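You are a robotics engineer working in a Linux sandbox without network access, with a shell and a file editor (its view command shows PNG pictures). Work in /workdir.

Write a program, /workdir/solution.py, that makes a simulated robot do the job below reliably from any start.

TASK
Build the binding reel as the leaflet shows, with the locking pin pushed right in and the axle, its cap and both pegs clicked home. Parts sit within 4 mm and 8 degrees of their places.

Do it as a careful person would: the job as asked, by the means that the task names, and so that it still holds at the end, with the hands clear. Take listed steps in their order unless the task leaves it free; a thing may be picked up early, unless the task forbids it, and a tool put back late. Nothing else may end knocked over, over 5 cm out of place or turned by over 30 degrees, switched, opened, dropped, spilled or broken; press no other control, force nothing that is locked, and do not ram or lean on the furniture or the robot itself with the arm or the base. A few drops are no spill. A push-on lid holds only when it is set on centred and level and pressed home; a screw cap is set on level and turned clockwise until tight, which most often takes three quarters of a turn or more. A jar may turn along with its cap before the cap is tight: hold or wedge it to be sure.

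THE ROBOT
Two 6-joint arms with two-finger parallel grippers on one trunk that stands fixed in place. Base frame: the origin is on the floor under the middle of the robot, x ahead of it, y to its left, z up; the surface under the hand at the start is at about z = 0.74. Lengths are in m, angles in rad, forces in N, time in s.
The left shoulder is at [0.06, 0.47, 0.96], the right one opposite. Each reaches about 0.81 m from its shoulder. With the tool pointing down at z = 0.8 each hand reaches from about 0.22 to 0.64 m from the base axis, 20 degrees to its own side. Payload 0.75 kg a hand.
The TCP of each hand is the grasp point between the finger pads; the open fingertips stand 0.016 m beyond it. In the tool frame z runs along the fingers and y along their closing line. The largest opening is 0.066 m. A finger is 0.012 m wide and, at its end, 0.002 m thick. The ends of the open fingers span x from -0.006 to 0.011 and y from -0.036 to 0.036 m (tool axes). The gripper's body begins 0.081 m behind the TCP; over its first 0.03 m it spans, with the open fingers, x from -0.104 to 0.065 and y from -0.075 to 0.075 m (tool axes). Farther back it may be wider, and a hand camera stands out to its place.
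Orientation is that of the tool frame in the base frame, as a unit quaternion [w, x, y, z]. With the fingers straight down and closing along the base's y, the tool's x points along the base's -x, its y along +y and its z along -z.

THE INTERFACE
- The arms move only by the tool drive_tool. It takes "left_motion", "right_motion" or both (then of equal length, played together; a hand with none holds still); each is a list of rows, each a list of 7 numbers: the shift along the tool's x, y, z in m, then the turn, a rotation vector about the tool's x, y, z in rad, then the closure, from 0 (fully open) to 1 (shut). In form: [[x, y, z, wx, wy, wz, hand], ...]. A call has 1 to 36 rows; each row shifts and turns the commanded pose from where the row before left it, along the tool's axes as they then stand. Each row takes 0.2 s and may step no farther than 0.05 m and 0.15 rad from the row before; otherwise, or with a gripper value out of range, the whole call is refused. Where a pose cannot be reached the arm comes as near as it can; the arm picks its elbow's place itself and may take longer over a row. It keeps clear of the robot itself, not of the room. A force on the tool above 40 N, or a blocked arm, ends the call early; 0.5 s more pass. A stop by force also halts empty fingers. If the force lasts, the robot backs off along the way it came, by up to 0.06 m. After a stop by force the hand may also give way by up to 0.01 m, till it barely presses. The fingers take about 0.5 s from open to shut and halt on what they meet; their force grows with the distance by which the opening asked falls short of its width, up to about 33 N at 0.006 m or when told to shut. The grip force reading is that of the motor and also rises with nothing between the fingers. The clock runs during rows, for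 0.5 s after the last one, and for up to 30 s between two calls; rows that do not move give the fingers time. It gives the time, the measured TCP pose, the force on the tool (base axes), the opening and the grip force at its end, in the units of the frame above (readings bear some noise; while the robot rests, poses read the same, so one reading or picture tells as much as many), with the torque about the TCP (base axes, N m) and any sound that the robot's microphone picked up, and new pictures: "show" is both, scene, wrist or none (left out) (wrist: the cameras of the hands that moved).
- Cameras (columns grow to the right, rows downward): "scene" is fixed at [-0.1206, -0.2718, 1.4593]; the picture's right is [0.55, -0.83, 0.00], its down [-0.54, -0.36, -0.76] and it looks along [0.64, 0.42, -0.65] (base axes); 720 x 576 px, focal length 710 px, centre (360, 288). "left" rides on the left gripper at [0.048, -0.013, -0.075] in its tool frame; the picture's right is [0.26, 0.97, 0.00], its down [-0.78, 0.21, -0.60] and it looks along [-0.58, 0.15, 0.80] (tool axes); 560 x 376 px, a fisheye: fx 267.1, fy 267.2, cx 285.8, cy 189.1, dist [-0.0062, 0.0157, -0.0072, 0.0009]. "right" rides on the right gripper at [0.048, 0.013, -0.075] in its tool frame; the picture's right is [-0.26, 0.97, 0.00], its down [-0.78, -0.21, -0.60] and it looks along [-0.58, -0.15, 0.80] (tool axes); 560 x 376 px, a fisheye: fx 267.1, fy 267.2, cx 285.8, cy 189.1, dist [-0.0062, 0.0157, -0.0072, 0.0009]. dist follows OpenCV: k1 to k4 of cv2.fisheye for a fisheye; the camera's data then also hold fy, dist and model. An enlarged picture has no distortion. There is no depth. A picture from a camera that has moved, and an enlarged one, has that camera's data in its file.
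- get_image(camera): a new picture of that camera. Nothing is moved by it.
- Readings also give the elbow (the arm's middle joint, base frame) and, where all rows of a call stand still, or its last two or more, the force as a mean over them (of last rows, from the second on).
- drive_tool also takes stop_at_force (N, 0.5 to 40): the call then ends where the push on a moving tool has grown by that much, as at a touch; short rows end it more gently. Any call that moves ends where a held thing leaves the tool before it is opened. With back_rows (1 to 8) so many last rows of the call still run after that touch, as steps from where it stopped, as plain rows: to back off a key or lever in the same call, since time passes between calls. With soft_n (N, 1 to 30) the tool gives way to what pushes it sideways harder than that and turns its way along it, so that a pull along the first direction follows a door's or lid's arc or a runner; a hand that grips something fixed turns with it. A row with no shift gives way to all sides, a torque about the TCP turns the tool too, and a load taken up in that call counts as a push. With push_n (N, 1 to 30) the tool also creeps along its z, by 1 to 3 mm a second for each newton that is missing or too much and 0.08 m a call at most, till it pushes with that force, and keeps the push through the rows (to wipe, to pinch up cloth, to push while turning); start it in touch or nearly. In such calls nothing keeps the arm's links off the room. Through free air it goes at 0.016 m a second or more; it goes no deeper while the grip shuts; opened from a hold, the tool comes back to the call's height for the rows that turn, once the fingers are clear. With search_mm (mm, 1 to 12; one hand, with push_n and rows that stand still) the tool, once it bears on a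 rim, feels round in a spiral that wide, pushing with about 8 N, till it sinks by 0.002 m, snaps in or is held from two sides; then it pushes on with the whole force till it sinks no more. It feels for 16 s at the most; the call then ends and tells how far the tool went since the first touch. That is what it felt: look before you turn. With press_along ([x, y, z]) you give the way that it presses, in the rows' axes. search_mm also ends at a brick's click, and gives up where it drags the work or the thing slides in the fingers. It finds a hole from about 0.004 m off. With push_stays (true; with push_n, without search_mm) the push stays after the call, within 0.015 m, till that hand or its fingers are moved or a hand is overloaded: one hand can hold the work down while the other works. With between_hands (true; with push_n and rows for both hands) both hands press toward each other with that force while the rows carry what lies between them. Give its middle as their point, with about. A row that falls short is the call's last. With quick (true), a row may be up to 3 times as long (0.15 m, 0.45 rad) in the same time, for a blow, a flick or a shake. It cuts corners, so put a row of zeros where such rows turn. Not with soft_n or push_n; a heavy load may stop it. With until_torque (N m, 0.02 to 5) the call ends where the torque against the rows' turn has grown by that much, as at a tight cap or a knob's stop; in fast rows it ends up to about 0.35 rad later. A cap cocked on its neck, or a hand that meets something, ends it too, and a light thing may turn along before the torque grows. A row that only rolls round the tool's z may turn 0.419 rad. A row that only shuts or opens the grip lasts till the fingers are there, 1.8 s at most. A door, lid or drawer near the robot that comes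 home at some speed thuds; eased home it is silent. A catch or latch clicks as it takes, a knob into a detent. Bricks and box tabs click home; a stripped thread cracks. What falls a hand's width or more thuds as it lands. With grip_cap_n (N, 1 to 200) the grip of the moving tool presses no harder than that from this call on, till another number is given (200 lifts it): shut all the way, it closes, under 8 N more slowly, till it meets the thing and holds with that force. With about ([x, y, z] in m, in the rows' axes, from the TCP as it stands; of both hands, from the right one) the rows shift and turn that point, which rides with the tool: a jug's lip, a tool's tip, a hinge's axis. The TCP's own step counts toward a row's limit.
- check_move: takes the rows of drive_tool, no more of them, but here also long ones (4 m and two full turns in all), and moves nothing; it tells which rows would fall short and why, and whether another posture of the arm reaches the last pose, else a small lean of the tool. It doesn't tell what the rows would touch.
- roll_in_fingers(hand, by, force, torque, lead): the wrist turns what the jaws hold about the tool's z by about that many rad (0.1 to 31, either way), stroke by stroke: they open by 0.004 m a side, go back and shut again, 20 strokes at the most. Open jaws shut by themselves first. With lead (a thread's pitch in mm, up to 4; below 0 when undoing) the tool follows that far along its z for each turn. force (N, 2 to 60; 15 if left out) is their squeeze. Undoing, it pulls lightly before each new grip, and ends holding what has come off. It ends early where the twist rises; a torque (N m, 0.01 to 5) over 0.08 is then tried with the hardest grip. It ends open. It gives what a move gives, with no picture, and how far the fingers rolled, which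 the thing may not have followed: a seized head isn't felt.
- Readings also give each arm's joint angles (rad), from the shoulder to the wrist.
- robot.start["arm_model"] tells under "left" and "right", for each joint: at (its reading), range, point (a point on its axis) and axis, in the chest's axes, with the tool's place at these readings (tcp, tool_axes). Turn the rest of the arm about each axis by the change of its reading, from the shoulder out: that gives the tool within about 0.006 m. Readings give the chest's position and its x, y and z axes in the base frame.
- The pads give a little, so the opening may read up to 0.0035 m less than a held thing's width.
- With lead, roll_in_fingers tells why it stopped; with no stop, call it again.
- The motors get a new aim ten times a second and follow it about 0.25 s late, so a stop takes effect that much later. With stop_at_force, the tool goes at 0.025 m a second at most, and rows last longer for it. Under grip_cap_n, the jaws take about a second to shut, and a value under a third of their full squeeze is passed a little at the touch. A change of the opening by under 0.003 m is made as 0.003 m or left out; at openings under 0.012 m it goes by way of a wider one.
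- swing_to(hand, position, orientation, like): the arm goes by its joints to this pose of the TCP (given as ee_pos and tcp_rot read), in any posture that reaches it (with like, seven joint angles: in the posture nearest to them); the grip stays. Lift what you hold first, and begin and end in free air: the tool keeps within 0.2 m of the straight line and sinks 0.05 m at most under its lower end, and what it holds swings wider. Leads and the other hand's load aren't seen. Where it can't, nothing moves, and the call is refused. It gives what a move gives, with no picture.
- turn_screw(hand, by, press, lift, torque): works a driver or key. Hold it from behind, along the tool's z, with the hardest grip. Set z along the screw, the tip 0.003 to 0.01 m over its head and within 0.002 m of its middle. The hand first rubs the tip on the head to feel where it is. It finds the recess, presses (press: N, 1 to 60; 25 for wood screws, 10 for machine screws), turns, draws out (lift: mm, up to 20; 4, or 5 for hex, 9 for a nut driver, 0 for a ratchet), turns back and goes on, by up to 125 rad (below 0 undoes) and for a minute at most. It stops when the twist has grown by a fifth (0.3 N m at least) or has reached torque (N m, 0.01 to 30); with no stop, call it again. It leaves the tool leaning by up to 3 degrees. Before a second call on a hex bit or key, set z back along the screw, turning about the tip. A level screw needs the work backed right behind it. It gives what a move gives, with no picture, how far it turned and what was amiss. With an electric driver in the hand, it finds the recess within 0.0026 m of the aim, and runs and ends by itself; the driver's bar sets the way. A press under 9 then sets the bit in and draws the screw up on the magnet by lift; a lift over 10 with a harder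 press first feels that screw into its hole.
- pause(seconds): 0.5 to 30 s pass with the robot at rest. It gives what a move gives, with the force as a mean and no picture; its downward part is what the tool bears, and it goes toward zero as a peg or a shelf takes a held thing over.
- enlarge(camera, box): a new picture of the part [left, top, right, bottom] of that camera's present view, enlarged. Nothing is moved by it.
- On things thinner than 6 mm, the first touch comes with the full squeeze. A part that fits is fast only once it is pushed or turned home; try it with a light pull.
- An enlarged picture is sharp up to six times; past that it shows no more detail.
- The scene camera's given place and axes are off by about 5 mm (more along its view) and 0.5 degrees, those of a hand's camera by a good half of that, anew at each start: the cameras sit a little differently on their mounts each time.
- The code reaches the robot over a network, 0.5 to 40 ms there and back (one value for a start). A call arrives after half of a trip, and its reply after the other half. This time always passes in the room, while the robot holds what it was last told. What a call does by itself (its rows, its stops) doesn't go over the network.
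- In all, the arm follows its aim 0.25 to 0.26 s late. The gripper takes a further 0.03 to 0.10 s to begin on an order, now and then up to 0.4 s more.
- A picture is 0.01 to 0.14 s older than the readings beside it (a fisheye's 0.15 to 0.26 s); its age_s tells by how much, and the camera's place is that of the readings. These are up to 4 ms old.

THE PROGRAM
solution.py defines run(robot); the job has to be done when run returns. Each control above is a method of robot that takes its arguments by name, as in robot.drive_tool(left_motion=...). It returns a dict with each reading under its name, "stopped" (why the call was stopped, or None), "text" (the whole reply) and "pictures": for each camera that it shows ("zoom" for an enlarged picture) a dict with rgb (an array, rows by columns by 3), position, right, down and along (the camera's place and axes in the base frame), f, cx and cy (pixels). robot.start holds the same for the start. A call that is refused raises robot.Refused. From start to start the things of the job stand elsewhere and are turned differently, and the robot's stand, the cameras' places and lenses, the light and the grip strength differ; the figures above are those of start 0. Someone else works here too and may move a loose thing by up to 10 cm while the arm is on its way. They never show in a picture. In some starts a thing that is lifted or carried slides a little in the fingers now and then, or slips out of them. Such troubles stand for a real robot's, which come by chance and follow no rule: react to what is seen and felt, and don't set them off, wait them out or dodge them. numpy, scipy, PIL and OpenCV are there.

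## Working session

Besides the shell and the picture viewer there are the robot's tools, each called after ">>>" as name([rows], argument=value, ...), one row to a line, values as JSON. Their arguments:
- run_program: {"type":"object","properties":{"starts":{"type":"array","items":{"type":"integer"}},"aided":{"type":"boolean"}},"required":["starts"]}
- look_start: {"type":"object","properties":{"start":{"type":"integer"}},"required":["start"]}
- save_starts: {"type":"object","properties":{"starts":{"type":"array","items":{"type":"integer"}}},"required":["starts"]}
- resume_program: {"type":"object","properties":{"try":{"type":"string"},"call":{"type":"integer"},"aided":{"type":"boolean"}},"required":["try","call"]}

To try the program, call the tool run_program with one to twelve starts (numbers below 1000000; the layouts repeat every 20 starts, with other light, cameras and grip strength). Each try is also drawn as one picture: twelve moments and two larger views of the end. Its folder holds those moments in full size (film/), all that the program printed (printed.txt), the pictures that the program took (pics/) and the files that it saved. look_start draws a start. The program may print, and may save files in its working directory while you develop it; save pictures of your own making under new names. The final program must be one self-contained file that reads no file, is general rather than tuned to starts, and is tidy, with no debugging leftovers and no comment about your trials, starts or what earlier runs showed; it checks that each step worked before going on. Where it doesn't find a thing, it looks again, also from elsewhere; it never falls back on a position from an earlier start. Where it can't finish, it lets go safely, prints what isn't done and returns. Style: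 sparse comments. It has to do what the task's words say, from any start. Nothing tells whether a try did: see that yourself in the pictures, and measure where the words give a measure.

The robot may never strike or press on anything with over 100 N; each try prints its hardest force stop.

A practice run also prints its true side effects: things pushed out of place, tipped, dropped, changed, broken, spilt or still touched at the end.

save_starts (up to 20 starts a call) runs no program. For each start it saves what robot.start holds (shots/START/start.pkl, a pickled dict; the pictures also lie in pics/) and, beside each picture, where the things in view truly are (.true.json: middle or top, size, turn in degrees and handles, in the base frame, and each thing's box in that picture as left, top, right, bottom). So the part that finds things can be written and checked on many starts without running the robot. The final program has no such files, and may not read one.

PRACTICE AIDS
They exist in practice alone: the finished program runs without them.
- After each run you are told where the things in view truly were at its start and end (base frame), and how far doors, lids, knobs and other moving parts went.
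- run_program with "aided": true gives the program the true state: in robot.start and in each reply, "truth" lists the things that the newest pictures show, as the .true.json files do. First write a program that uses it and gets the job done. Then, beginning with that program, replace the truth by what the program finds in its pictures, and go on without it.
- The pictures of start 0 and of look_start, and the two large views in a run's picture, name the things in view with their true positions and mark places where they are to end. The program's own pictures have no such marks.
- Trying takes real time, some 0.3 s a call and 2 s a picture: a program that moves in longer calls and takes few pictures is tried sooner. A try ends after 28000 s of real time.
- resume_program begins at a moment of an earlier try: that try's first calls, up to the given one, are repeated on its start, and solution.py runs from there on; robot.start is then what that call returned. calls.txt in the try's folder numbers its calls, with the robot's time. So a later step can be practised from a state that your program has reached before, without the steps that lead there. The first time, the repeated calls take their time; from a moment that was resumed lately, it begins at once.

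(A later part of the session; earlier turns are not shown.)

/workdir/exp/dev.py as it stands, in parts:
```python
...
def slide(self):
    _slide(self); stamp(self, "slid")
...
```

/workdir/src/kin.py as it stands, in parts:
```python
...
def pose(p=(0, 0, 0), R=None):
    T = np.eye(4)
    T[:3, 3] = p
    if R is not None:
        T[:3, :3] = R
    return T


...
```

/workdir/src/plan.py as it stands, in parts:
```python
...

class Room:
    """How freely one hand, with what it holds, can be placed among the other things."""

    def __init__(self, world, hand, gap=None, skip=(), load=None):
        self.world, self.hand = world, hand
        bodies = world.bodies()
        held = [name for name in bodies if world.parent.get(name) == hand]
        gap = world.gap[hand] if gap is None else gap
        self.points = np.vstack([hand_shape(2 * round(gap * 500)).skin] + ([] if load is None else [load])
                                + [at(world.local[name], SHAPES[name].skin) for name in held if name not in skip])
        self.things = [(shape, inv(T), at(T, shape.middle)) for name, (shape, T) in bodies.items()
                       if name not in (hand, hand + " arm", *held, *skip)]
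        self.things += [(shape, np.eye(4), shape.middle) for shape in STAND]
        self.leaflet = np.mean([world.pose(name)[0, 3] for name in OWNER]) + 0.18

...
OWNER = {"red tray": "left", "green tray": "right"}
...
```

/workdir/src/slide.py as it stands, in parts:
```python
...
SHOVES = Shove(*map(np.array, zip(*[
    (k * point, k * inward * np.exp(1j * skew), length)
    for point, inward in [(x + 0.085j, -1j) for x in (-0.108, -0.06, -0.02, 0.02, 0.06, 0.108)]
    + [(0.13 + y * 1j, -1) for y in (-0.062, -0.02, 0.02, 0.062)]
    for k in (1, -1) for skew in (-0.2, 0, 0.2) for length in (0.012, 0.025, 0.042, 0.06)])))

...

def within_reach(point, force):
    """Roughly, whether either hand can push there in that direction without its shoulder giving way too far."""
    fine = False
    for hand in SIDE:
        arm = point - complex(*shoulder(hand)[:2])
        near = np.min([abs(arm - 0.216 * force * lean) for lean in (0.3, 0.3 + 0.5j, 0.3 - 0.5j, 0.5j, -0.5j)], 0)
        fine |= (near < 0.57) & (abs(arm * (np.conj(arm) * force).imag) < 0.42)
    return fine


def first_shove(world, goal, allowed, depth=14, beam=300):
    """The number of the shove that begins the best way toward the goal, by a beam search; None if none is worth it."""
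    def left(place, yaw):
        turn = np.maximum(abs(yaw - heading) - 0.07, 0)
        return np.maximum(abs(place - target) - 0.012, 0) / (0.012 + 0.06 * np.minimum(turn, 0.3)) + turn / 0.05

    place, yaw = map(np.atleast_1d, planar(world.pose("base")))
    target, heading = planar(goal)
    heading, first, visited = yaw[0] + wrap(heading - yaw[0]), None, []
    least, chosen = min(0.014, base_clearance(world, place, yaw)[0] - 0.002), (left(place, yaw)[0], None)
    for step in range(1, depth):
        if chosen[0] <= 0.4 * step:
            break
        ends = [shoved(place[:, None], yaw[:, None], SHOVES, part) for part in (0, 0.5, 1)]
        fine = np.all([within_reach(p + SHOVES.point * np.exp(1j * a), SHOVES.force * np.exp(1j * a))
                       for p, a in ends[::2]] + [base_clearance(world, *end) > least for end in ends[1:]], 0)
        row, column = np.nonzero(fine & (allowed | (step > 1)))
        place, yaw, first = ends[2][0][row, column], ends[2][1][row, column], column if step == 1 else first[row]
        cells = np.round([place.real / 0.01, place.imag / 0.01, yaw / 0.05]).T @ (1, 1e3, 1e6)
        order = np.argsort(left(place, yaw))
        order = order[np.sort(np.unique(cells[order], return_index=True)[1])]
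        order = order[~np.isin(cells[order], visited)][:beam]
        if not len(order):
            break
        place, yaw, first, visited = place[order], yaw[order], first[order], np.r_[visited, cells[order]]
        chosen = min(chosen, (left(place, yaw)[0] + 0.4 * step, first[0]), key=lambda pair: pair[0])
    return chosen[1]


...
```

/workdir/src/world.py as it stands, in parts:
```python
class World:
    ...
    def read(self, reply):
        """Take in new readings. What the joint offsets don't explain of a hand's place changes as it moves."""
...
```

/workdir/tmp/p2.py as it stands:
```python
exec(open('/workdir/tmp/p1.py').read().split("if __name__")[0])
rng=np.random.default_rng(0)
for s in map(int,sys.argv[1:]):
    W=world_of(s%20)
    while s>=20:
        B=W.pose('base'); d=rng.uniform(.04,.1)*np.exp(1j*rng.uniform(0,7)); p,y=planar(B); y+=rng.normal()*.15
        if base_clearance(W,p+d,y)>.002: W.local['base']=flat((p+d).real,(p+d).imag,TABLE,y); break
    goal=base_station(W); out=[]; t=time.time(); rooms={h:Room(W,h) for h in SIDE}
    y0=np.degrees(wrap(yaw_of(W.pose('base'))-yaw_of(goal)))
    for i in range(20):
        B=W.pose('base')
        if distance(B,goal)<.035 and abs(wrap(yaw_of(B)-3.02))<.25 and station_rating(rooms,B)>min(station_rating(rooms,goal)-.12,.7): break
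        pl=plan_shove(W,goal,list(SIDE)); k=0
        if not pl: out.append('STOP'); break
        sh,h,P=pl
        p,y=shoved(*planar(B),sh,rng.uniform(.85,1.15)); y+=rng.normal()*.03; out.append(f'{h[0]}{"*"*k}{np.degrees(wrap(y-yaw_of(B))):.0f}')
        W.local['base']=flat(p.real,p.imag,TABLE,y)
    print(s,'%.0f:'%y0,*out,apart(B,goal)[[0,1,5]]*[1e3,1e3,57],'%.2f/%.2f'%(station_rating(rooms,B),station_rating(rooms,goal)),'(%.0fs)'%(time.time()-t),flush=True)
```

```bash
cd /workdir && python3 - <<'E'
s=open('src/slide.py').read()
s=s.replace("for x in (-0.108, -0.06, -0.02, 0.02, 0.06, 0.108)]","for x in (-0.108, -0.055, 0, 0.055, 0.108)]").replace("for y in (-0.062, -0.02, 0.02, 0.062)]","for y in (-0.062, 0, 0.062)]")
s=s.replace("for skew in (-0.2, 0, 0.2) for length in (0.012, 0.025, 0.042, 0.06)]","for skew in (-0.4, -0.2, 0, 0.2, 0.4) for length in (0.014, 0.026, 0.042, 0.06)]")
s=s.replace("def within_reach(point, force):","def within_reach(world, point, force):").replace("within_reach(p + SHOVES","within_reach(world, p + SHOVES")
s=s.replace("< 0.42)\n    return fine","< 0.42)\n    return fine & ((point - 0.03 * force).real < leaflet_foot(world) - 0.01)")
open('src/slide.py','w').write(s)
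s=open('src/plan.py').read()
s=s.replace("self.leaflet = np.mean([world.pose(name)[0, 3] for name in OWNER]) + 0.18","self.leaflet = leaflet_foot(world)")
s=s.replace('''class Room:''','''def leaflet_foot(world):
    """The leaflet stands behind the trays; nothing is to go beyond this x."""
    return np.mean([world.pose(name)[0, 3] for name in OWNER]) + 0.18


class Room:''')
open('src/plan.py','w').write(s)
E
(timeout 550 python3 tmp/p2.py 0 1 2 3 4 5 6 7 8 9 > tmp/o1 2>&1 &) ; timeout 550 python3 tmp/p2.py 10 11 12 13 14 15 16 17 18 19 > tmp/o2 2>&1; sleep 8; cat tmp/o1 tmp/o2
```

```text
0 162: l-31 l-20 l-31 l-15 l-32 l-26 l-9 [-0.7  -9.87 -2.49] 0.65/0.68 (4s)
1 -147: l11 l32 l20 l13 l31 l11 l29 [-0.15 -7.13  0.48] 0.78/0.87 (5s)
2 -4: l0 [ 3.11 24.62 -3.6 ] 0.72/0.87 (0s)
3 -70: l10 l27 l30 [ 8.41  6.78 -2.59] 0.61/0.67 (2s)
4 128: l-29 l-19 l-8 l3 l1 l3 l5 l-7 l2 l-1 l2 l-7 l-15 l-22 r-20 l-11 l-6 [ 5.33  1.66 -0.53] 0.58/0.60 (20s)
5 -129: r-2 l18 l25 l22 l35 l35 STOP [-2.97 -4.14  3.6 ] 0.44/0.69 (4s)
10 120: l-18 l-23 l-25 l-9 l-26 l-26 l6 [-8.25 -8.86 -1.25] 0.69/0.64 (4s)
11 108: l-19 l-16 l-4 l-9 l-30 l-13 l-18 [-0.48 -7.8  -0.31] 0.74/0.69 (6s)
12 85: l-8 l2 l-6 l-5 l-29 l-20 l-14 STOP [-1.66 -4.59  4.81] -1.00/0.10 (5s)
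13 -76: l17 l26 l30 [ 2.74 -1.28 -2.89] 0.36/0.35 (1s)
14 170: l-23 l-34 l-25 r-4 l-28 l-26 l-25 r-5 [-2.14  6.09  0.42] 0.80/0.82 (6s)
15 30: l-23 l-5 [-2.92 -0.11  2.28] 0.58/0.61 (1s)
16 -41: l-0 l22 r18 [ 5.16  4.05 -0.67] 0.88/0.89 (1s)
17 -22: l21 l-2 [ 2.64 -3.22 -3.69] 0.67/0.70 (1s)
18 33: r-13 l-18 STOP [-9.45 -6.39  2.61] 0.67/0.89 (1s)
19 77: l-11 l-20 l-19 r-16 l-14 [ 1.66 -1.71 -2.19] 0.85/0.88 (2s)
```

```bash
cd /workdir; ls; wc -l src/*.py exp/dev.py; cat tmp/o1 | tail -30
```

```text
__pycache__
build.sh
exp
pics
runs
shots
solution.py
src
src_ctx4
start0
tmp
   140 src/arm.py
    16 src/colours.py
    93 src/eyes.py
    99 src/find.py
   208 src/fitting.py
   321 src/job.py
   145 src/kin.py
   135 src/parts.py
   287 src/plan.py
   133 src/shapes.py
   131 src/slide.py
   192 src/vision.py
   122 src/world.py
   121 exp/dev.py
  2143 total
0 162: l-31 l-20 l-31 l-15 l-32 l-26 l-9 [-0.7  -9.87 -2.49] 0.65/0.68 (4s)
1 -147: l11 l32 l20 l13 l31 l11 l29 [-0.15 -7.13  0.48] 0.78/0.87 (5s)
2 -4: l0 [ 3.11 24.62 -3.6 ] 0.72/0.87 (0s)
3 -70: l10 l27 l30 [ 8.41  6.78 -2.59] 0.61/0.67 (2s)
4 128: l-29 l-19 l-8 l3 l1 l3 l5 l-7 l2 l-1 l2 l-7 l-15 l-22 r-20 l-11 l-6 [ 5.33  1.66 -0.53] 0.58/0.60 (20s)
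5 -129: r-2 l18 l25 l22 l35 l35 STOP [-2.97 -4.14  3.6 ] 0.44/0.69 (4s)
6 -55: l28 l24 [-7.28 -4.62 -2.22] 0.88/0.86 (1s)
7 76: l-4 l-10 l-8 r-13 l-35 l6 l-13 [-5.92 -4.39 -1.67] 0.72/0.73 (4s)
8 -32: l24 r8 [-2.89  3.57  0.35] 0.88/0.89 (1s)
9 93: l-29 l-31 l-12 l-24 [ 1.8   5.91 -2.2 ] 0.48/0.48 (2s)
```

```bash
cd /workdir; cat src/job.py
```

```text
NOWHERE = pose((0.39, 0.2, -1))
LOOKOUTS = [np.array([x, y, TABLE]) for x in (0.36, 0.54) for y in np.arange(-0.25, 0.7, 0.22)]


def distance(A, B):
    return np.linalg.norm(apart(A, B) * (1, 1, 1, 0.12, 0.12, 0.12))


class Job:
    def __init__(self, robot):
        self.robot, self.world = robot, World(robot.start)
        self.eyes = Eyes(robot, self.world)
        self.arms = {hand: Arm(robot, self.world, hand) for hand in SIDE}
        self.width, self.worker, self.found = {}, "left", None
        for name in (*SUPPORTS, *PARTS):
            self.world.put(name, None, NOWHERE, doubt(1, 1))
        for name, part in PARTS.items():
            if part.cradle is not None:
                self.world.put(name, part.tray, part.cradle,
                               carried(doubt((1.5, 1.5, 0.5), (1, 1, 4)), pose(R=part.cradle[:3, :3].T)))

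    def holds(self, hand):
        return any(self.world.parent[name] == hand for name in PARTS)

    def rest_joints(self, hand):
        return self.world.joints_for(hand, aim((0.3, 0.47 * SIDE[hand] - 0.05, 1.04), -Z, Y))

    def route(self, hand, path):
        arm = self.arms[hand]
        arm.haven = None
        arm.follow(path)
        arm.haven = arm.pose

    def travel(self, hand, q):
        """Move through free air; if there is no direct way, the other arm makes room and this one goes by its rest."""
        other = OTHER[hand]
        for mover, goal in ((None, None), (other, self.rest_joints(other)), (hand, self.rest_joints(hand))):
            path = mover and Room(self.world, mover).route(goal)
            if path:
                self.route(mover, path)
            free = Room(self.world, hand, skip=SHAPES).clearance(q, 0.04, -0.02) > 0.02 or mover
            path = free and Room(self.world, hand).route(q)
            if path:
                return self.route(hand, path)
        raise Trouble(f"no free way for the {hand} arm")

    def go(self, hand, T):
        self.travel(hand, self.arms[hand].joints(T))

    def park(self, hand):
        if np.abs(self.arms[hand].q - self.rest_joints(hand)).max() > 0.1:
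            self.travel(hand, self.rest_joints(hand))

    def spot(self, name):
        return at(self.world.pose(name), SHAPES[name].middle), SHAPES[name].radius * 1.1 + 0.008

    def vantage(self, target, distance, shapes=(), way=-Z):
        """Bring a camera, if it can be that of a free hand, to look at a point about that way; gives the hand."""
        for hand in sorted(SIDE, key=lambda hand: (self.holds(hand), SIDE[hand] * (0.06 - target[1]))):
            if np.linalg.norm(self.arms[OTHER[hand]].pose[:2, 3] - target[:2]) < 0.3:
                self.park(OTHER[hand])
            if not self.holds(hand) and self.arms[hand].gap < 0.05:
                self.arms[hand].grip(OPENING)
            path = plan_view(self.world, hand, target, distance, shapes, lambda sight: max(sight @ way, 0.05))
            if path:
                self.route(hand, path)
                return hand

    def make_sure(self, name):
        """Find a thing once more from close by."""
        middle, radius = self.spot(name)
        hand = self.vantage(middle, 0.32 if name in SUPPORTS else 0.17, [name])
        if not hand:
            return False
        self.eyes.look(hand, [other for other in SUPPORTS if other != name and self.world.pose(other)[2, 3] > 0])
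        return self.eyes.find(hand, name, middle[:2], (0.025, 0.025), 0.6, [(middle, radius + 0.015)], again=True)

    def search(self, name, near):
        """Look for a thing with the scene camera, then with the hands' cameras, first near a point and then all over."""
        print("SEARCH", name, near)
        for hand in SIDE:
            self.park(hand)
        near, old = np.r_[near[:2], TABLE], self.world.pose(name)
        targets = [near] + sorted(LOOKOUTS, key=lambda target: np.linalg.norm(target - near))
        views = [(near, unit(way)) for way in (Y - Z, -Y - Z, X - Z)]
        for view in [None, (near, -Z), *[(target, -Z) for target in targets[1:3]], *views, *[(t, -Z) for t in targets[3:]]]:
            camera = self.vantage(view[0], 0.3, way=view[1]) if view else "scene"
            if camera and self.eyes.find(camera, name, TABLE_MIDDLE, TABLE_HALF, 0.5):
                if self.make_sure(name):
                    self.found = name
                    return
                self.world.put(name, None, old, doubt(1, 1))
        raise Trouble(f"the {name} is nowhere to be seen")

    def survey(self):
        for hand in SIDE:
            self.arms[hand].grip(OPENING)
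            self.eyes.calibrate(hand)
        for name, y in (("green tray", -0.1), ("red tray", 0.5), ("base", 0.2)):
            self.search(name, (0.45, y))
        self.search("bar", self.spot("red tray")[0])
        self.park("left")
        self.eyes.look("scene", SUPPORTS)

    def slide_base(self):
        """Push the base round with the fingertips, to where both hands can work on it."""
        world = self.world
        for _ in range(30):
            goal, B = base_station(world), world.pose("base")
            rooms = {hand: Room(world, hand) for hand in SIDE}
            print("base off", apart(B, goal)[[0, 1, 5]] * MM[[0, 1, 5]], round(station_rating(rooms, B), 2), round(station_rating(rooms, goal), 2))
            if (distance(B, goal) < 0.035 and abs(wrap(yaw_of(B) - 3.02)) < 0.25
                    and station_rating(rooms, B) > min(station_rating(rooms, goal) - 0.12, 0.7)):
                return
            shove, hand, poses = plan_shove(world, goal, [hand for hand in SIDE if not self.holds(hand)])
            try:
                self.shove(self.arms[hand], shove, poses)
            except Trouble as trouble:
                self.recover(trouble)
                self.search("base", self.spot("base")[0])
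        raise Trouble("the base won't go where both hands reach it")

    def shove(self, arm, shove, poses):
        world, B = self.world, self.world.pose("base")
        arm.grip(0)
        self.go(arm.hand, raised(poses[0], 0.05))
        world.loosen("base", doubt((1, 1, 0), (0, 0, 0.5)))
        if not self.eyes.look(arm.hand, ["base"]) and not self.eyes.look("scene", ["base"]):
            raise Trouble("the base isn't where it was")
        poses = [level(world.pose("base")) @ inv(level(B)) @ T for T in poses]
        place, yaw = planar(world.pose("base"))
        arm.line(poses[0])
        arm.line(poses[1], 0.3)
        drag = BASE_DRAG / np.hypot(1, (np.conj(shove.point) * shove.force).imag / BASE_RADIUS)
        aims = []
        for T, t in zip(poses[1:], np.linspace(0, 1, 5)):
            force = spatial(drag * shove.force * np.exp(1j * shoved(place, yaw, shove, t)[1]), -1.5)
            q = arm.joints(T)
            aims.append(q + SAG + SLACK * np.clip((arm.joints(poses[-1]) - arm.q) / 0.01, -1, 1) + arm.give(force, TIP))
        arm.drive(aims, pace=0.3)
        print("  shove", arm.hand, np.round(shove, 3), poses[0][:3, 2], "end", apart(arm.pose @ pose(TIP), poses[-1] @ pose(TIP))[:3] * 1000, self.robot.last[arm.hand + "_contact_force"])
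        place, yaw = shoved(place, yaw, shove)
        world.put("base", None, flat(place.real, place.imag, TABLE, yaw), doubt((7, 7, 0.3), (0.1, 0.1, 4)))
        arm.line(pose(-0.01 * unit(force)) @ arm.pose)
        arm.leave(raised(arm.pose, 0.06))
        if "base" not in self.eyes.look(arm.hand, ["base", *OWNER]) and not self.eyes.look("scene", ["base"]):
            raise Trouble("the base didn't slide as expected")
        print("  miss", step_of(flat(place.real, place.imag, TABLE, yaw), world.pose("base"))[[0, 1, 5]] * MM[[0, 1, 5]], "of", np.degrees(wrap(yaw - yaw_of(B))).round())

    def look_at(self, camera, name, spot=None):
        """Look at a part together with what carries or takes it; gives the names of those that were seen."""
        host = PARTS[name].host
        names = ([PARTS[host].host] if host != "base" else []) + [host, name]
        return self.eyes.look(camera, names, [spot or self.spot(name)])

    def gripping(self, hand):
        return abs(self.world.gap[hand] - self.width[hand]) < 0.0035

    def check_grip(self, hand, name):
        if not self.gripping(hand):
            raise Trouble(f"the {name} isn't in the fingers")

    def fetch(self, name):
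        """Take a part from where it lies, or out of the other hand."""
        world, giver = self.world, self.world.parent[name]
        if giver in SIDE:
            score, choice = Choices(world, name).hand_over()
            if not choice:
                raise Trouble(f"the {name} can't be passed from hand to hand")
            self.go(giver, choice[0])
            hand, (grasp, width) = OTHER[giver], choice[1]
        else:
            score, choice = Choices(world, name).pick()
            if not choice:
                raise Trouble(f"the {name} lies where the fingers can't take it")
            hand, (grasp, width) = choice
            self.park(OTHER[hand])
        print("fetch", name, "from", giver, hand, round(score, 2), (world.pose(name) @ grasp)[:3, 2])
        arm, self.width[hand] = self.arms[hand], width - 0.001
        arm.grip(width + (0.014 if giver in SIDE else 0.022))
        self.go(hand, world.pose(name) @ grasp @ along(-standoff(name, grasp)))
        if giver in SIDE:
            world.shake(name)
            self.eyes.look(giver, [name], [self.spot(name)])
        seen = self.eyes.look(hand, [giver] * (giver in SUPPORTS) + [name], [self.spot(name)])
        if name not in seen and self.found != name and giver not in SIDE:
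            return self.search(name, self.spot(name)[0])
        self.found, T = None, world.pose(name) @ grasp
        arm.line(T @ along(-0.004), 0.3)
        print("  trim", arm.trim(T, TIP, 0.001, tries=6) * 1000)
        arm.grip(0)
        print("  gap", arm.gap, "off", step_of(T, arm.pose) * MM)
        if not self.gripping(hand):
            arm.grip(width + 0.014)
            world.loosen(name, 9 * world.play(name))
            raise Trouble(f"the fingers missed the {name}")
        world.attach(name, hand)
        tips = grasp @ pose(TIP)
        world.loosen(name, carried(doubt((1.5, 3, 1.5), (4, 3, 4)), tips))
        centred = np.linalg.inv(carried(doubt((50, 0.4, 50), (1.5, 50, 1.5)), tips))
        world.observe(hand, name, Fit(inv(grasp), centred, np.zeros(6), 1, 0))
        if giver in SIDE:
            arm.haven = None
            self.arms[giver].grip(self.width[giver] + 0.008)
            self.arms[giver].leave(self.arms[giver].pose @ along(-0.06))
        else:
            arm.leave(raised(arm.pose, 0.05))
        self.check_grip(hand, name)
        self.eyes.look(hand, [name], [self.spot(name)])
        print("  in hand", step_of(inv(grasp), world.local[name]) * MM)

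    def hold_down(self, hand, target):
        """Press the base on the table with shut fingertips, so that it stands a push from the side."""
        arm = self.arms[hand]
        score, T = plan_hold_down(self.world, hand, target)
        print("hold down", score, at(inv(self.world.pose("base")) @ T, TIP), T[:3, 2])
        arm.grip(0)
        path = score > 0 and Room(self.world, hand).route(arm.joints(raised(T, 0.03)))
        if not path:
            raise Trouble("no room to hold the base down")
        self.route(hand, path)
        arm.line(raised(T, 0.003), 0.3)
        for force in (4, 9, 13, 17, 21):
            r = arm.press([(raised(T, -0.002), -Z * force)], TIP)
            if r[hand + "_contact_force"][2] > 19:
                break
        print("  holding", r[hand + "_contact_force"], apart(arm.pose, T) * MM)
        return arm

    def assume(self, name, proud):
        """Take it that a part is on the line to its seat, that far out."""
        part = PARTS[name]
        self.world.put(name, part.host, place_on_host(name, part.place) @ along(proud), doubt((0.4, 0.4, 2), (1, 1, 0.5)))
        self.world.shake("base", part.host, *["post"] * (part.host == "axle"))

    def proud(self, name):
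        """How far a part stands out from its seat."""
        return (inv(place_on_host(name, PARTS[name].place)) @ self.world.local[name])[2, 3]

    def review(self, name):
        """See where on its line a part is that has been let go of; tells whether it is there at all."""
        if [camera for camera in (self.worker, "scene") if name in self.look_at(camera, name)]:
            return True
        believed, (middle, radius) = self.proud(name), self.spot(name)
        for way in (-Y - Z, X - Z, Y - Z):
            hand = self.vantage(middle, 0.17, [name], unit(way))
            if hand and name in self.look_at(hand, name):
                return True
            pics = hand and self.eyes.shoot(hand, [(middle, radius + PARTS[name].stroke / 2)])
            for proud in np.arange(0, PARTS[name].stroke, 0.008) if hand else ():
                self.assume(name, proud)
                if self.eyes.measure(hand, pics, name):
                    return True
            self.assume(name, believed)
        return False

    def lose(self, name):
        near = self.spot(name)[0]
        self.world.put(name, None, NOWHERE, doubt(1, 1))
        self.search(name, near)

    def recover(self, trouble):
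        """Take both hands back to free air."""
        print(f"Trying again: {trouble}.")
        for arm in self.arms.values():
            try:
                arm.relax()
                if arm.haven is not None:
                    arm.leave(arm.haven)
            except Trouble:
                arm.haven = None

    def next_step(self, name, count, pushes):
        """Do what a part needs next; tells whether it is home."""
        world, part, parent = self.world, PARTS[name], self.world.parent[name]
        if parent in SIDE and not self.gripping(parent):
            self.lose(name)
        elif parent in SIDE:
            score, place = plan_place(world, parent, name, Grasp(inv(world.local[name]), world.gap[parent]))
            print("place", name, round(score, 2), (world.pose("base") @ place @ inv(world.local[name]))[:3, 2])
            Fitting(self, parent, name, place).run(count) if score > 0 else self.fetch(name)
        elif world.pose(name)[2, 3] < 0:
            self.lose(name)
        elif parent != part.host:
            self.fetch(name)
        elif not self.review(name):
            self.lose(name)
        else:
            proud = self.proud(name)
            print("  proud", proud * 1000, step_of(place_on_host(name, part.place), world.local[name]) * MM, world.clicks > count)
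            if name in CLICKS:
                home = world.clicks > count or (len(pushes) > 1 and proud < 0.001)
            else:
                home = proud < (0.03 if name == "roll" else 0.0015 + 0.0005 * len(pushes))
            if home:
                return True
            pushes.append(proud)
            Push(self, name).run(count)

    def mount(self, name):
        count, pushes, troubles = self.world.clicks, [], []
        for _ in range(24):
            try:
                if self.next_step(name, count, pushes):
                    return
            except Trouble as trouble:
                troubles.append(str(trouble))
                if troubles.count(str(trouble)) > 2:
                    raise
                self.recover(trouble)
        raise Trouble(f"the {name} won't go home")


def run(robot):
    job = Job(robot)
    job.survey()
    job.slide_base()
    for name in PARTS:
        job.mount(name)
```

```bash
cd /workdir; cat src/arm.py src/fitting.py
```

```text
OPENING = 0.066
# For each joint: N m/rad, and in rad the lag by friction, the lag at rest and the least step that it makes.
STIFFNESS = np.array([64, 200, 170, 52, 90, 6.0])
SLACK = np.array([2.5, 13, 5, 3, 4.5, 4]) / 1000
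SAG = np.array([0, -8, 0, 0, -4, 0]) / 1000
JUMP = np.array([2.5, 2.5, 2.5, 5, 5, 6]) / 1000


class Trouble(Exception):
    pass


class Arm:
    """Drives one arm by its joints and makes up for their friction and give."""

    def __init__(self, robot, world, hand):
        self.robot, self.world, self.hand = robot, world, hand
        self.aim, self.closure, self.haven = self.q.copy(), 0.0, None

    @property
    def q(self):
        return self.world.q[self.hand]

    @property
    def pose(self):
        return self.world.pose(self.hand)

    @property
    def gap(self):
        return self.world.gap[self.hand]

    def joints(self, T):
        q = self.world.joints_for(self.hand, T)
        if q is None:
            raise Trouble(f"the {self.hand} hand can't reach that far")
        return q

    def drive(self, aims=(), rest=0, pace=1.0, **options):
        rows, last = [], self.aim
        for goal in aims:
            reach = np.abs(jacobian(self.hand, last)[:3] * (goal - last)).sum() / 0.05 + np.abs(goal - last).sum() / 0.15
            path = [fk(self.hand, q) for q in np.linspace(last, goal, int(3 * reach / pace) + 2)]
            begin = path[0]
            for T, after in zip(path[1:], path[2:] + [None]):
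                d = None if after is None else step_of(begin, after) / pace
                if d is None or np.linalg.norm(d[:3]) > 0.045 or np.linalg.norm(d[3:]) > 0.14:
                    rows.append([*map(float, step_of(begin, T)), self.closure])
                    begin = T
            last = goal
        rows += [[0.0] * 6 + [self.closure]] * rest
        self.aim = last.copy()
        for i in range(0, len(rows), 36):
            reply = self.robot.drive_tool(**{self.hand + "_motion": rows[i:i + 36]}, **options)
            self.world.read(reply)
            if "out of reach" in reply["text"]:
                self.aim = self.q + SAG
                raise Trouble(f"the {self.hand} arm fell short")
            if reply["stopped"]:
                self.aim = self.q.copy()
                break
        return reply

    def follow(self, path, pace=1.0, tries=4):
        """Move through free air along these joint angles."""
        way = np.clip((path[-1] - [self.q, *path][max(len(path) - 4, 0)]) / 0.01, -1, 1)
        lags = [SAG + SLACK * np.clip((b - a) / 0.005, -1, 1) for a, b in zip([self.q, *path], path)]
        gap, reply = self.gap, self.drive(np.add(path, lags), 1, pace)
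        if reply["stopped"]:
            # A thing held by its rim may be reported lost while the fingers still have it.
            if tries and "left the tool" in reply["stopped"] and abs(self.gap - gap) < 0.002:
                reached = np.argmin(np.linalg.norm(np.subtract(path, self.q), axis=1))
                return self.follow(path[min(reached + 1, len(path) - 1):], pace, tries - 1)
            raise Trouble(f"the {self.hand} arm was stopped: {reply['stopped']}")
        # The robot's own aim is not told, so the lag that shows corrects what is believed of it.
        excess = self.aim - self.q - lags[-1]
        self.aim -= np.where(np.abs(way) == 1, excess - np.clip(excess / 2, -0.003, 0.003), 0)

    def line(self, T, pace=0.5):
        start = self.pose
        d = apart(T, start)
        n = int(max(np.linalg.norm(d[:3]) / 0.02, np.linalg.norm(d[3:]) / 0.1)) + 1
        self.follow([self.joints(nudged(start, d * i / n)) for i in range(1, n + 1)], pace)

    def leave(self, T):
        """End a piece of close work at a pose in free air."""
        self.line(T, 0.3)
        self.haven = None

    def trim(self, T, point, within, loose=None, tries=10):
        """Bring a point of the tool to where it is at pose T, moving only joints whose least step helps."""
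        if np.linalg.norm(apart(T, self.pose) * (1, 1, 1, 0.1, 0.1, 0.1)) > 0.008:
            self.line(T, 0.3)
        weight = np.diag([1, 1, 1, 0.04, 0.04, 0.04])
        if loose is not None:
            weight[:3, :3] -= 0.7 * np.outer(loose, loose)
        boost = np.zeros(6)
        for _ in range(tries):
            error = weight @ apart(T @ pose(point), self.pose @ pose(point))
            if np.linalg.norm(error) < within:
                break
            J = jacobian(self.hand, self.q + self.world.offsets[self.hand])
            J[:3] += np.cross(J[3:].T, self.pose[:3, :3] @ point).T
            J = weight @ J
            best = np.inf, None
            for chosen in (np.arange(1, 64)[:, None] >> np.arange(6) & 1) > 0:
                step = np.zeros(6)
                step[chosen] = np.linalg.lstsq(np.vstack([J[:, chosen], 0.01 * np.eye(6)[chosen][:, chosen]]),
                                               np.r_[error, np.zeros(chosen.sum())], None)[0]
                step = np.sign(step) * np.maximum(np.abs(step), JUMP)
                cost = ((error - J @ step) ** 2).sum() + ((J * JUMP * 0.6 * chosen) ** 2).sum()
                best = min(best, (cost, step), key=lambda pair: pair[0])
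            step, before = best[1], self.q
            way = np.sign(step)
            resting = self.q + SAG + np.clip(self.aim - self.q - SAG, -0.5 * SLACK, 0.5 * SLACK)
            self.drive([np.where(way, self.q + step + SAG + way * SLACK + boost * (boost * way > 0), resting)], 1)
            boost = np.where(way * (self.q - before) < 0.4 * np.abs(step), boost * (boost * way > 0) + way * 0.002, 0)
        return np.linalg.norm(weight @ apart(T @ pose(point), self.pose @ pose(point)))

    def give(self, force, point=(0, 0, 0), torque=(0, 0, 0)):
        """How far the joints' aims must lead for the tool to exert this force and torque."""
        torque = torque + np.cross(self.pose[:3, :3] @ point, force)
        return jacobian(self.hand, self.q + self.world.offsets[self.hand]).T @ np.r_[force, torque] / STIFFNESS

    def press(self, steps, point, pace=0.15, **options):
        """Go through (pose, force) steps, bearing with that force at a point of the tool."""
        aims, last = [], self.q
        for T, force in steps:
            q = self.joints(T)
            aims.append(q + SAG + SLACK * np.clip((q - last) / 0.003, -1, 1) + self.give(force, point))
            last = q
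        return self.drive(aims, 1, pace, **options)

    def relax(self):
        return self.drive([self.q + SAG], 1)

    def grip(self, gap):
        self.closure = float(np.clip(1 - gap / OPENING, 0, 1))
        return self.drive(rest=3)


CLICKS = "axle", "cap", "first peg", "second peg"


def place_on_host(name, place):
    host = PARTS[name].host
    return place if host == "base" else inv(PARTS[host].place) @ place


class Thrust:
    """One hand moving a part along the line that leads to its seat."""

    def __init__(self, job, hand, name, place):
        self.job, self.world, self.arm, self.hand, self.name = job, job.world, job.arms[hand], hand, name
        self.part, self.local, job.worker = PARTS[name], place_on_host(name, place), hand

    @property
    def seat(self):
        return self.world.pose(self.part.host) @ self.local

    @property
    def off(self):
        """Where the point that bears the force is from its last place, in the seat's axes."""
        return at(inv(self.seat) @ self.arm.pose, self.point) - at(self.grasp, self.point)

    def tool(self, P):
        return self.seat @ P @ self.grasp

    def press(self, steps):
        """Take the part through (pose, force along its way) steps."""
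        reply = self.arm.press([(self.tool(P), -self.seat[:3, 2] * force) for P, force in steps], self.point)
        print("  press", round(steps[-1][0][2, 3] * 1000, 1), steps[-1][1], "off", self.off * 1000, "F", reply[self.hand + "_contact_force"] @ self.seat[:3, :3], "W" * (len(steps) > 5))

    def advance(self, depth):
        """Go on to that distance from the seat in light steps; tells whether the part got there."""
        stuck = 0
        while (before := self.off[2]) > depth + 0.0015:
            if stuck > 3:
                return False
            if stuck:
                self.press(self.coax(before - 0.002, stuck))
            else:
                self.press([(along(max(before - 0.005, depth)), 1.5)])
            stuck = 0 if before - self.off[2] > 0.0012 else stuck + 1
        return True

    def click(self, count):
        """Press ever harder till more than `count` clicks have been heard."""
        if self.name not in CLICKS or self.world.clicks > count:
            return
        helper = self.part.host != "base" and self.job.hold_down(OTHER[self.hand], self.seat[:3, 3])
        for force in (4, 7, 9, 11, 13, 16, 19, 22):
            self.press([(along(self.off[2] - 0.0015), force)])
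            if self.world.clicks > count or self.off[2] < -0.012:
                break
        self.arm.relax()
        if helper:
            helper.relax()
            helper.leave(raised(helper.pose, 0.04))


class Push(Thrust):
    """Shut fingertips pushing a part the rest of its way."""

    point = TIP

    def __init__(self, job, name):
        place = job.world.pose(PARTS[name].host) @ place_on_host(name, PARTS[name].place)
        score, (hand, self.grasp) = plan_push(job.world, name, place)
        print("push", name, hand, round(score, 2), (place @ self.grasp)[:3, 2])
        if score <= 0:
            raise Trouble(f"no room to push the {name} home")
        super().__init__(job, hand, name, PARTS[name].place)

    def coax(self, depth, level):
        return [(along(depth), 1.5 + 1.2 * level)]

    def run(self, count):
        job = self.job
        self.arm.grip(0)
        job.go(self.hand, self.tool(along(job.proud(self.name) + 0.03)))
        job.look_at(self.hand, self.name)
        self.arm.trim(self.tool(along(job.proud(self.name) + 0.005)), TIP, 0.001, self.seat[:3, 2])
        self.advance(-0.002)
        self.click(count)
        job.assume(self.name, max(self.off[2], 0))
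        self.arm.leave(self.tool(along(self.off[2] + 0.035)))


class Fitting(Thrust):
    """One hand putting the part that it holds into its place."""

    def __init__(self, job, hand, name, place):
        super().__init__(job, hand, name, place)
        self.nose, self.cameras = Z * SHAPES[name].corners[:, 2].min(), ["scene", hand]

    @property
    def grasp(self):
        return inv(self.world.local[self.name])

    @property
    def point(self):
        return at(self.world.local[self.name], self.nose)

    @property
    def mouth(self):
        return at(self.seat, self.nose + Z * self.part.stroke)

    def look(self, cameras):
        """The cameras that saw both the part and what takes it."""
        self.job.check_grip(self.hand, self.name)
        self.world.shake(self.name)
        middle = (self.mouth + at(self.world.pose(self.name), self.nose)) / 2
        radius = max(0.035, np.abs(SHAPES[self.name].corners[:, :2]).max() * 1.25)
        return [camera for camera in cameras
                if {self.name, self.part.host} <= self.job.look_at(camera, self.name, (middle, radius))]

    def coax(self, depth, level):
        circle = 0.001 * (level + 0.3) * np.exp(1j * np.linspace(0, 2 * np.pi, 9))
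        return [(pose(p), 1.5 + 0.5 * level) for p in spatial(np.r_[circle, 0], depth)]

    def entry(self, height):
        """The part's pose before its hole. The post's foot has no lead-in, so it goes in by one corner."""
        return self.cornered(0.0022, height, 1) if self.name == "post" else along(self.part.stroke + height)

    def cornered(self, inset, height, lean):
        corner = np.array([0.012, 0.02, 0])
        tilt = rot(np.array([-0.065, 0.11, 0]) * lean)
        return pose(corner + (-inset, -inset, self.part.stroke + height), tilt) @ pose(-corner)

    def call_helper(self):
        """Bring the other hand's camera to where it sees what this hand's camera can't."""
        other, axis = OTHER[self.hand], self.seat[:3, 2]
        first = unit(self.mouth - self.world.pose(self.hand + " camera")[:3, 3])
        blind = unit(first - axis * (first @ axis))
        path = plan_view(self.world, other, self.mouth, 0.17, [self.name, self.part.host],
                         lambda sight: 0.1 + np.linalg.norm(np.cross(sight, blind)) ** 2)
        if path:
            self.job.route(other, path)
            self.cameras = [other, "scene", self.hand]

    def line_up(self):
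        for _ in range(4):
            seen = self.look(self.cameras)
            if len(seen) < 2 and len(self.cameras) < 3:
                self.call_helper()
                seen = self.look(self.cameras)
            if not seen:
                return False
            miss = self.off - at(self.entry(0.003), self.nose) + self.nose
            print("  miss", miss * 1000, step_of(self.seat @ self.entry(0), self.world.pose(self.name))[3:] * 57.3, seen)
            if np.hypot(*miss[:2]) < 0.001 and abs(miss[2]) < 0.002:
                break
            left = self.arm.trim(self.tool(self.entry(0.003)), self.point, 0.0006, self.seat[:3, 2])
            print("  trim", left * 1000)
            if np.linalg.norm(miss) < 0.008 and left < 0.001:
                break
        return True

    def engage(self):
        """Lead the part a little way into its hole; tells whether it went."""
        stroke = self.part.stroke
        if self.name == "post":
            self.press([(self.cornered(0.0022, -0.002, 1), 0.5)])
            self.press([(self.cornered(-0.003, -0.004, 1), 1.5)])
            self.press([(self.cornered(-0.002, -0.006, 0.6), 2), (self.cornered(-0.001, -0.009, 0.2), 2)])
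        else:
            self.press([(along(stroke), 0), (along(stroke - 0.002), 0.5)])
        if not self.advance(stroke - 0.008):
            return False
        self.look([self.hand])
        print("  engaged", self.off * 1000)
        return self.off[2] < stroke - 0.003 and np.hypot(*self.off[:2]) < 0.005

    def release(self):
        arm, back = self.arm, standoff(self.name, self.grasp)
        depth = max(self.off[2], 0)
        arm.relax()
        arm.grip(self.job.width[self.hand] + 0.009)
        self.job.assume(self.name, depth)
        arm.haven = arm.pose @ along(-back)
        arm.leave(arm.haven)

    def run(self, count):
        """Put the part in and let go of it."""
        job, short = self.job, SHORT.get(self.name, 0)
        job.go(self.hand, self.tool(self.entry(0.03)))
        if not self.look([self.hand]) and not self.look(["scene"]):
            self.call_helper()
            if not self.look(self.cameras[:1]):
                job.search("base", job.spot("base")[0])
                job.slide_base()
                raise Trouble(f"the {self.name} and its place couldn't be seen together")
        for attempt in range(4):
            self.arm.line(self.tool(self.entry(0.007)), 0.3)
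            if attempt == 1:
                self.call_helper()
            if self.line_up() and self.engage() and (self.advance(short) or self.off[2] < short + 0.005):
                break
        else:
            raise Trouble(f"the {self.name} won't go in")
        try:
            if not short:
                self.press([(along(self.off[2] - 0.003), 3)])
            self.click(count)
        finally:
            self.release()
```

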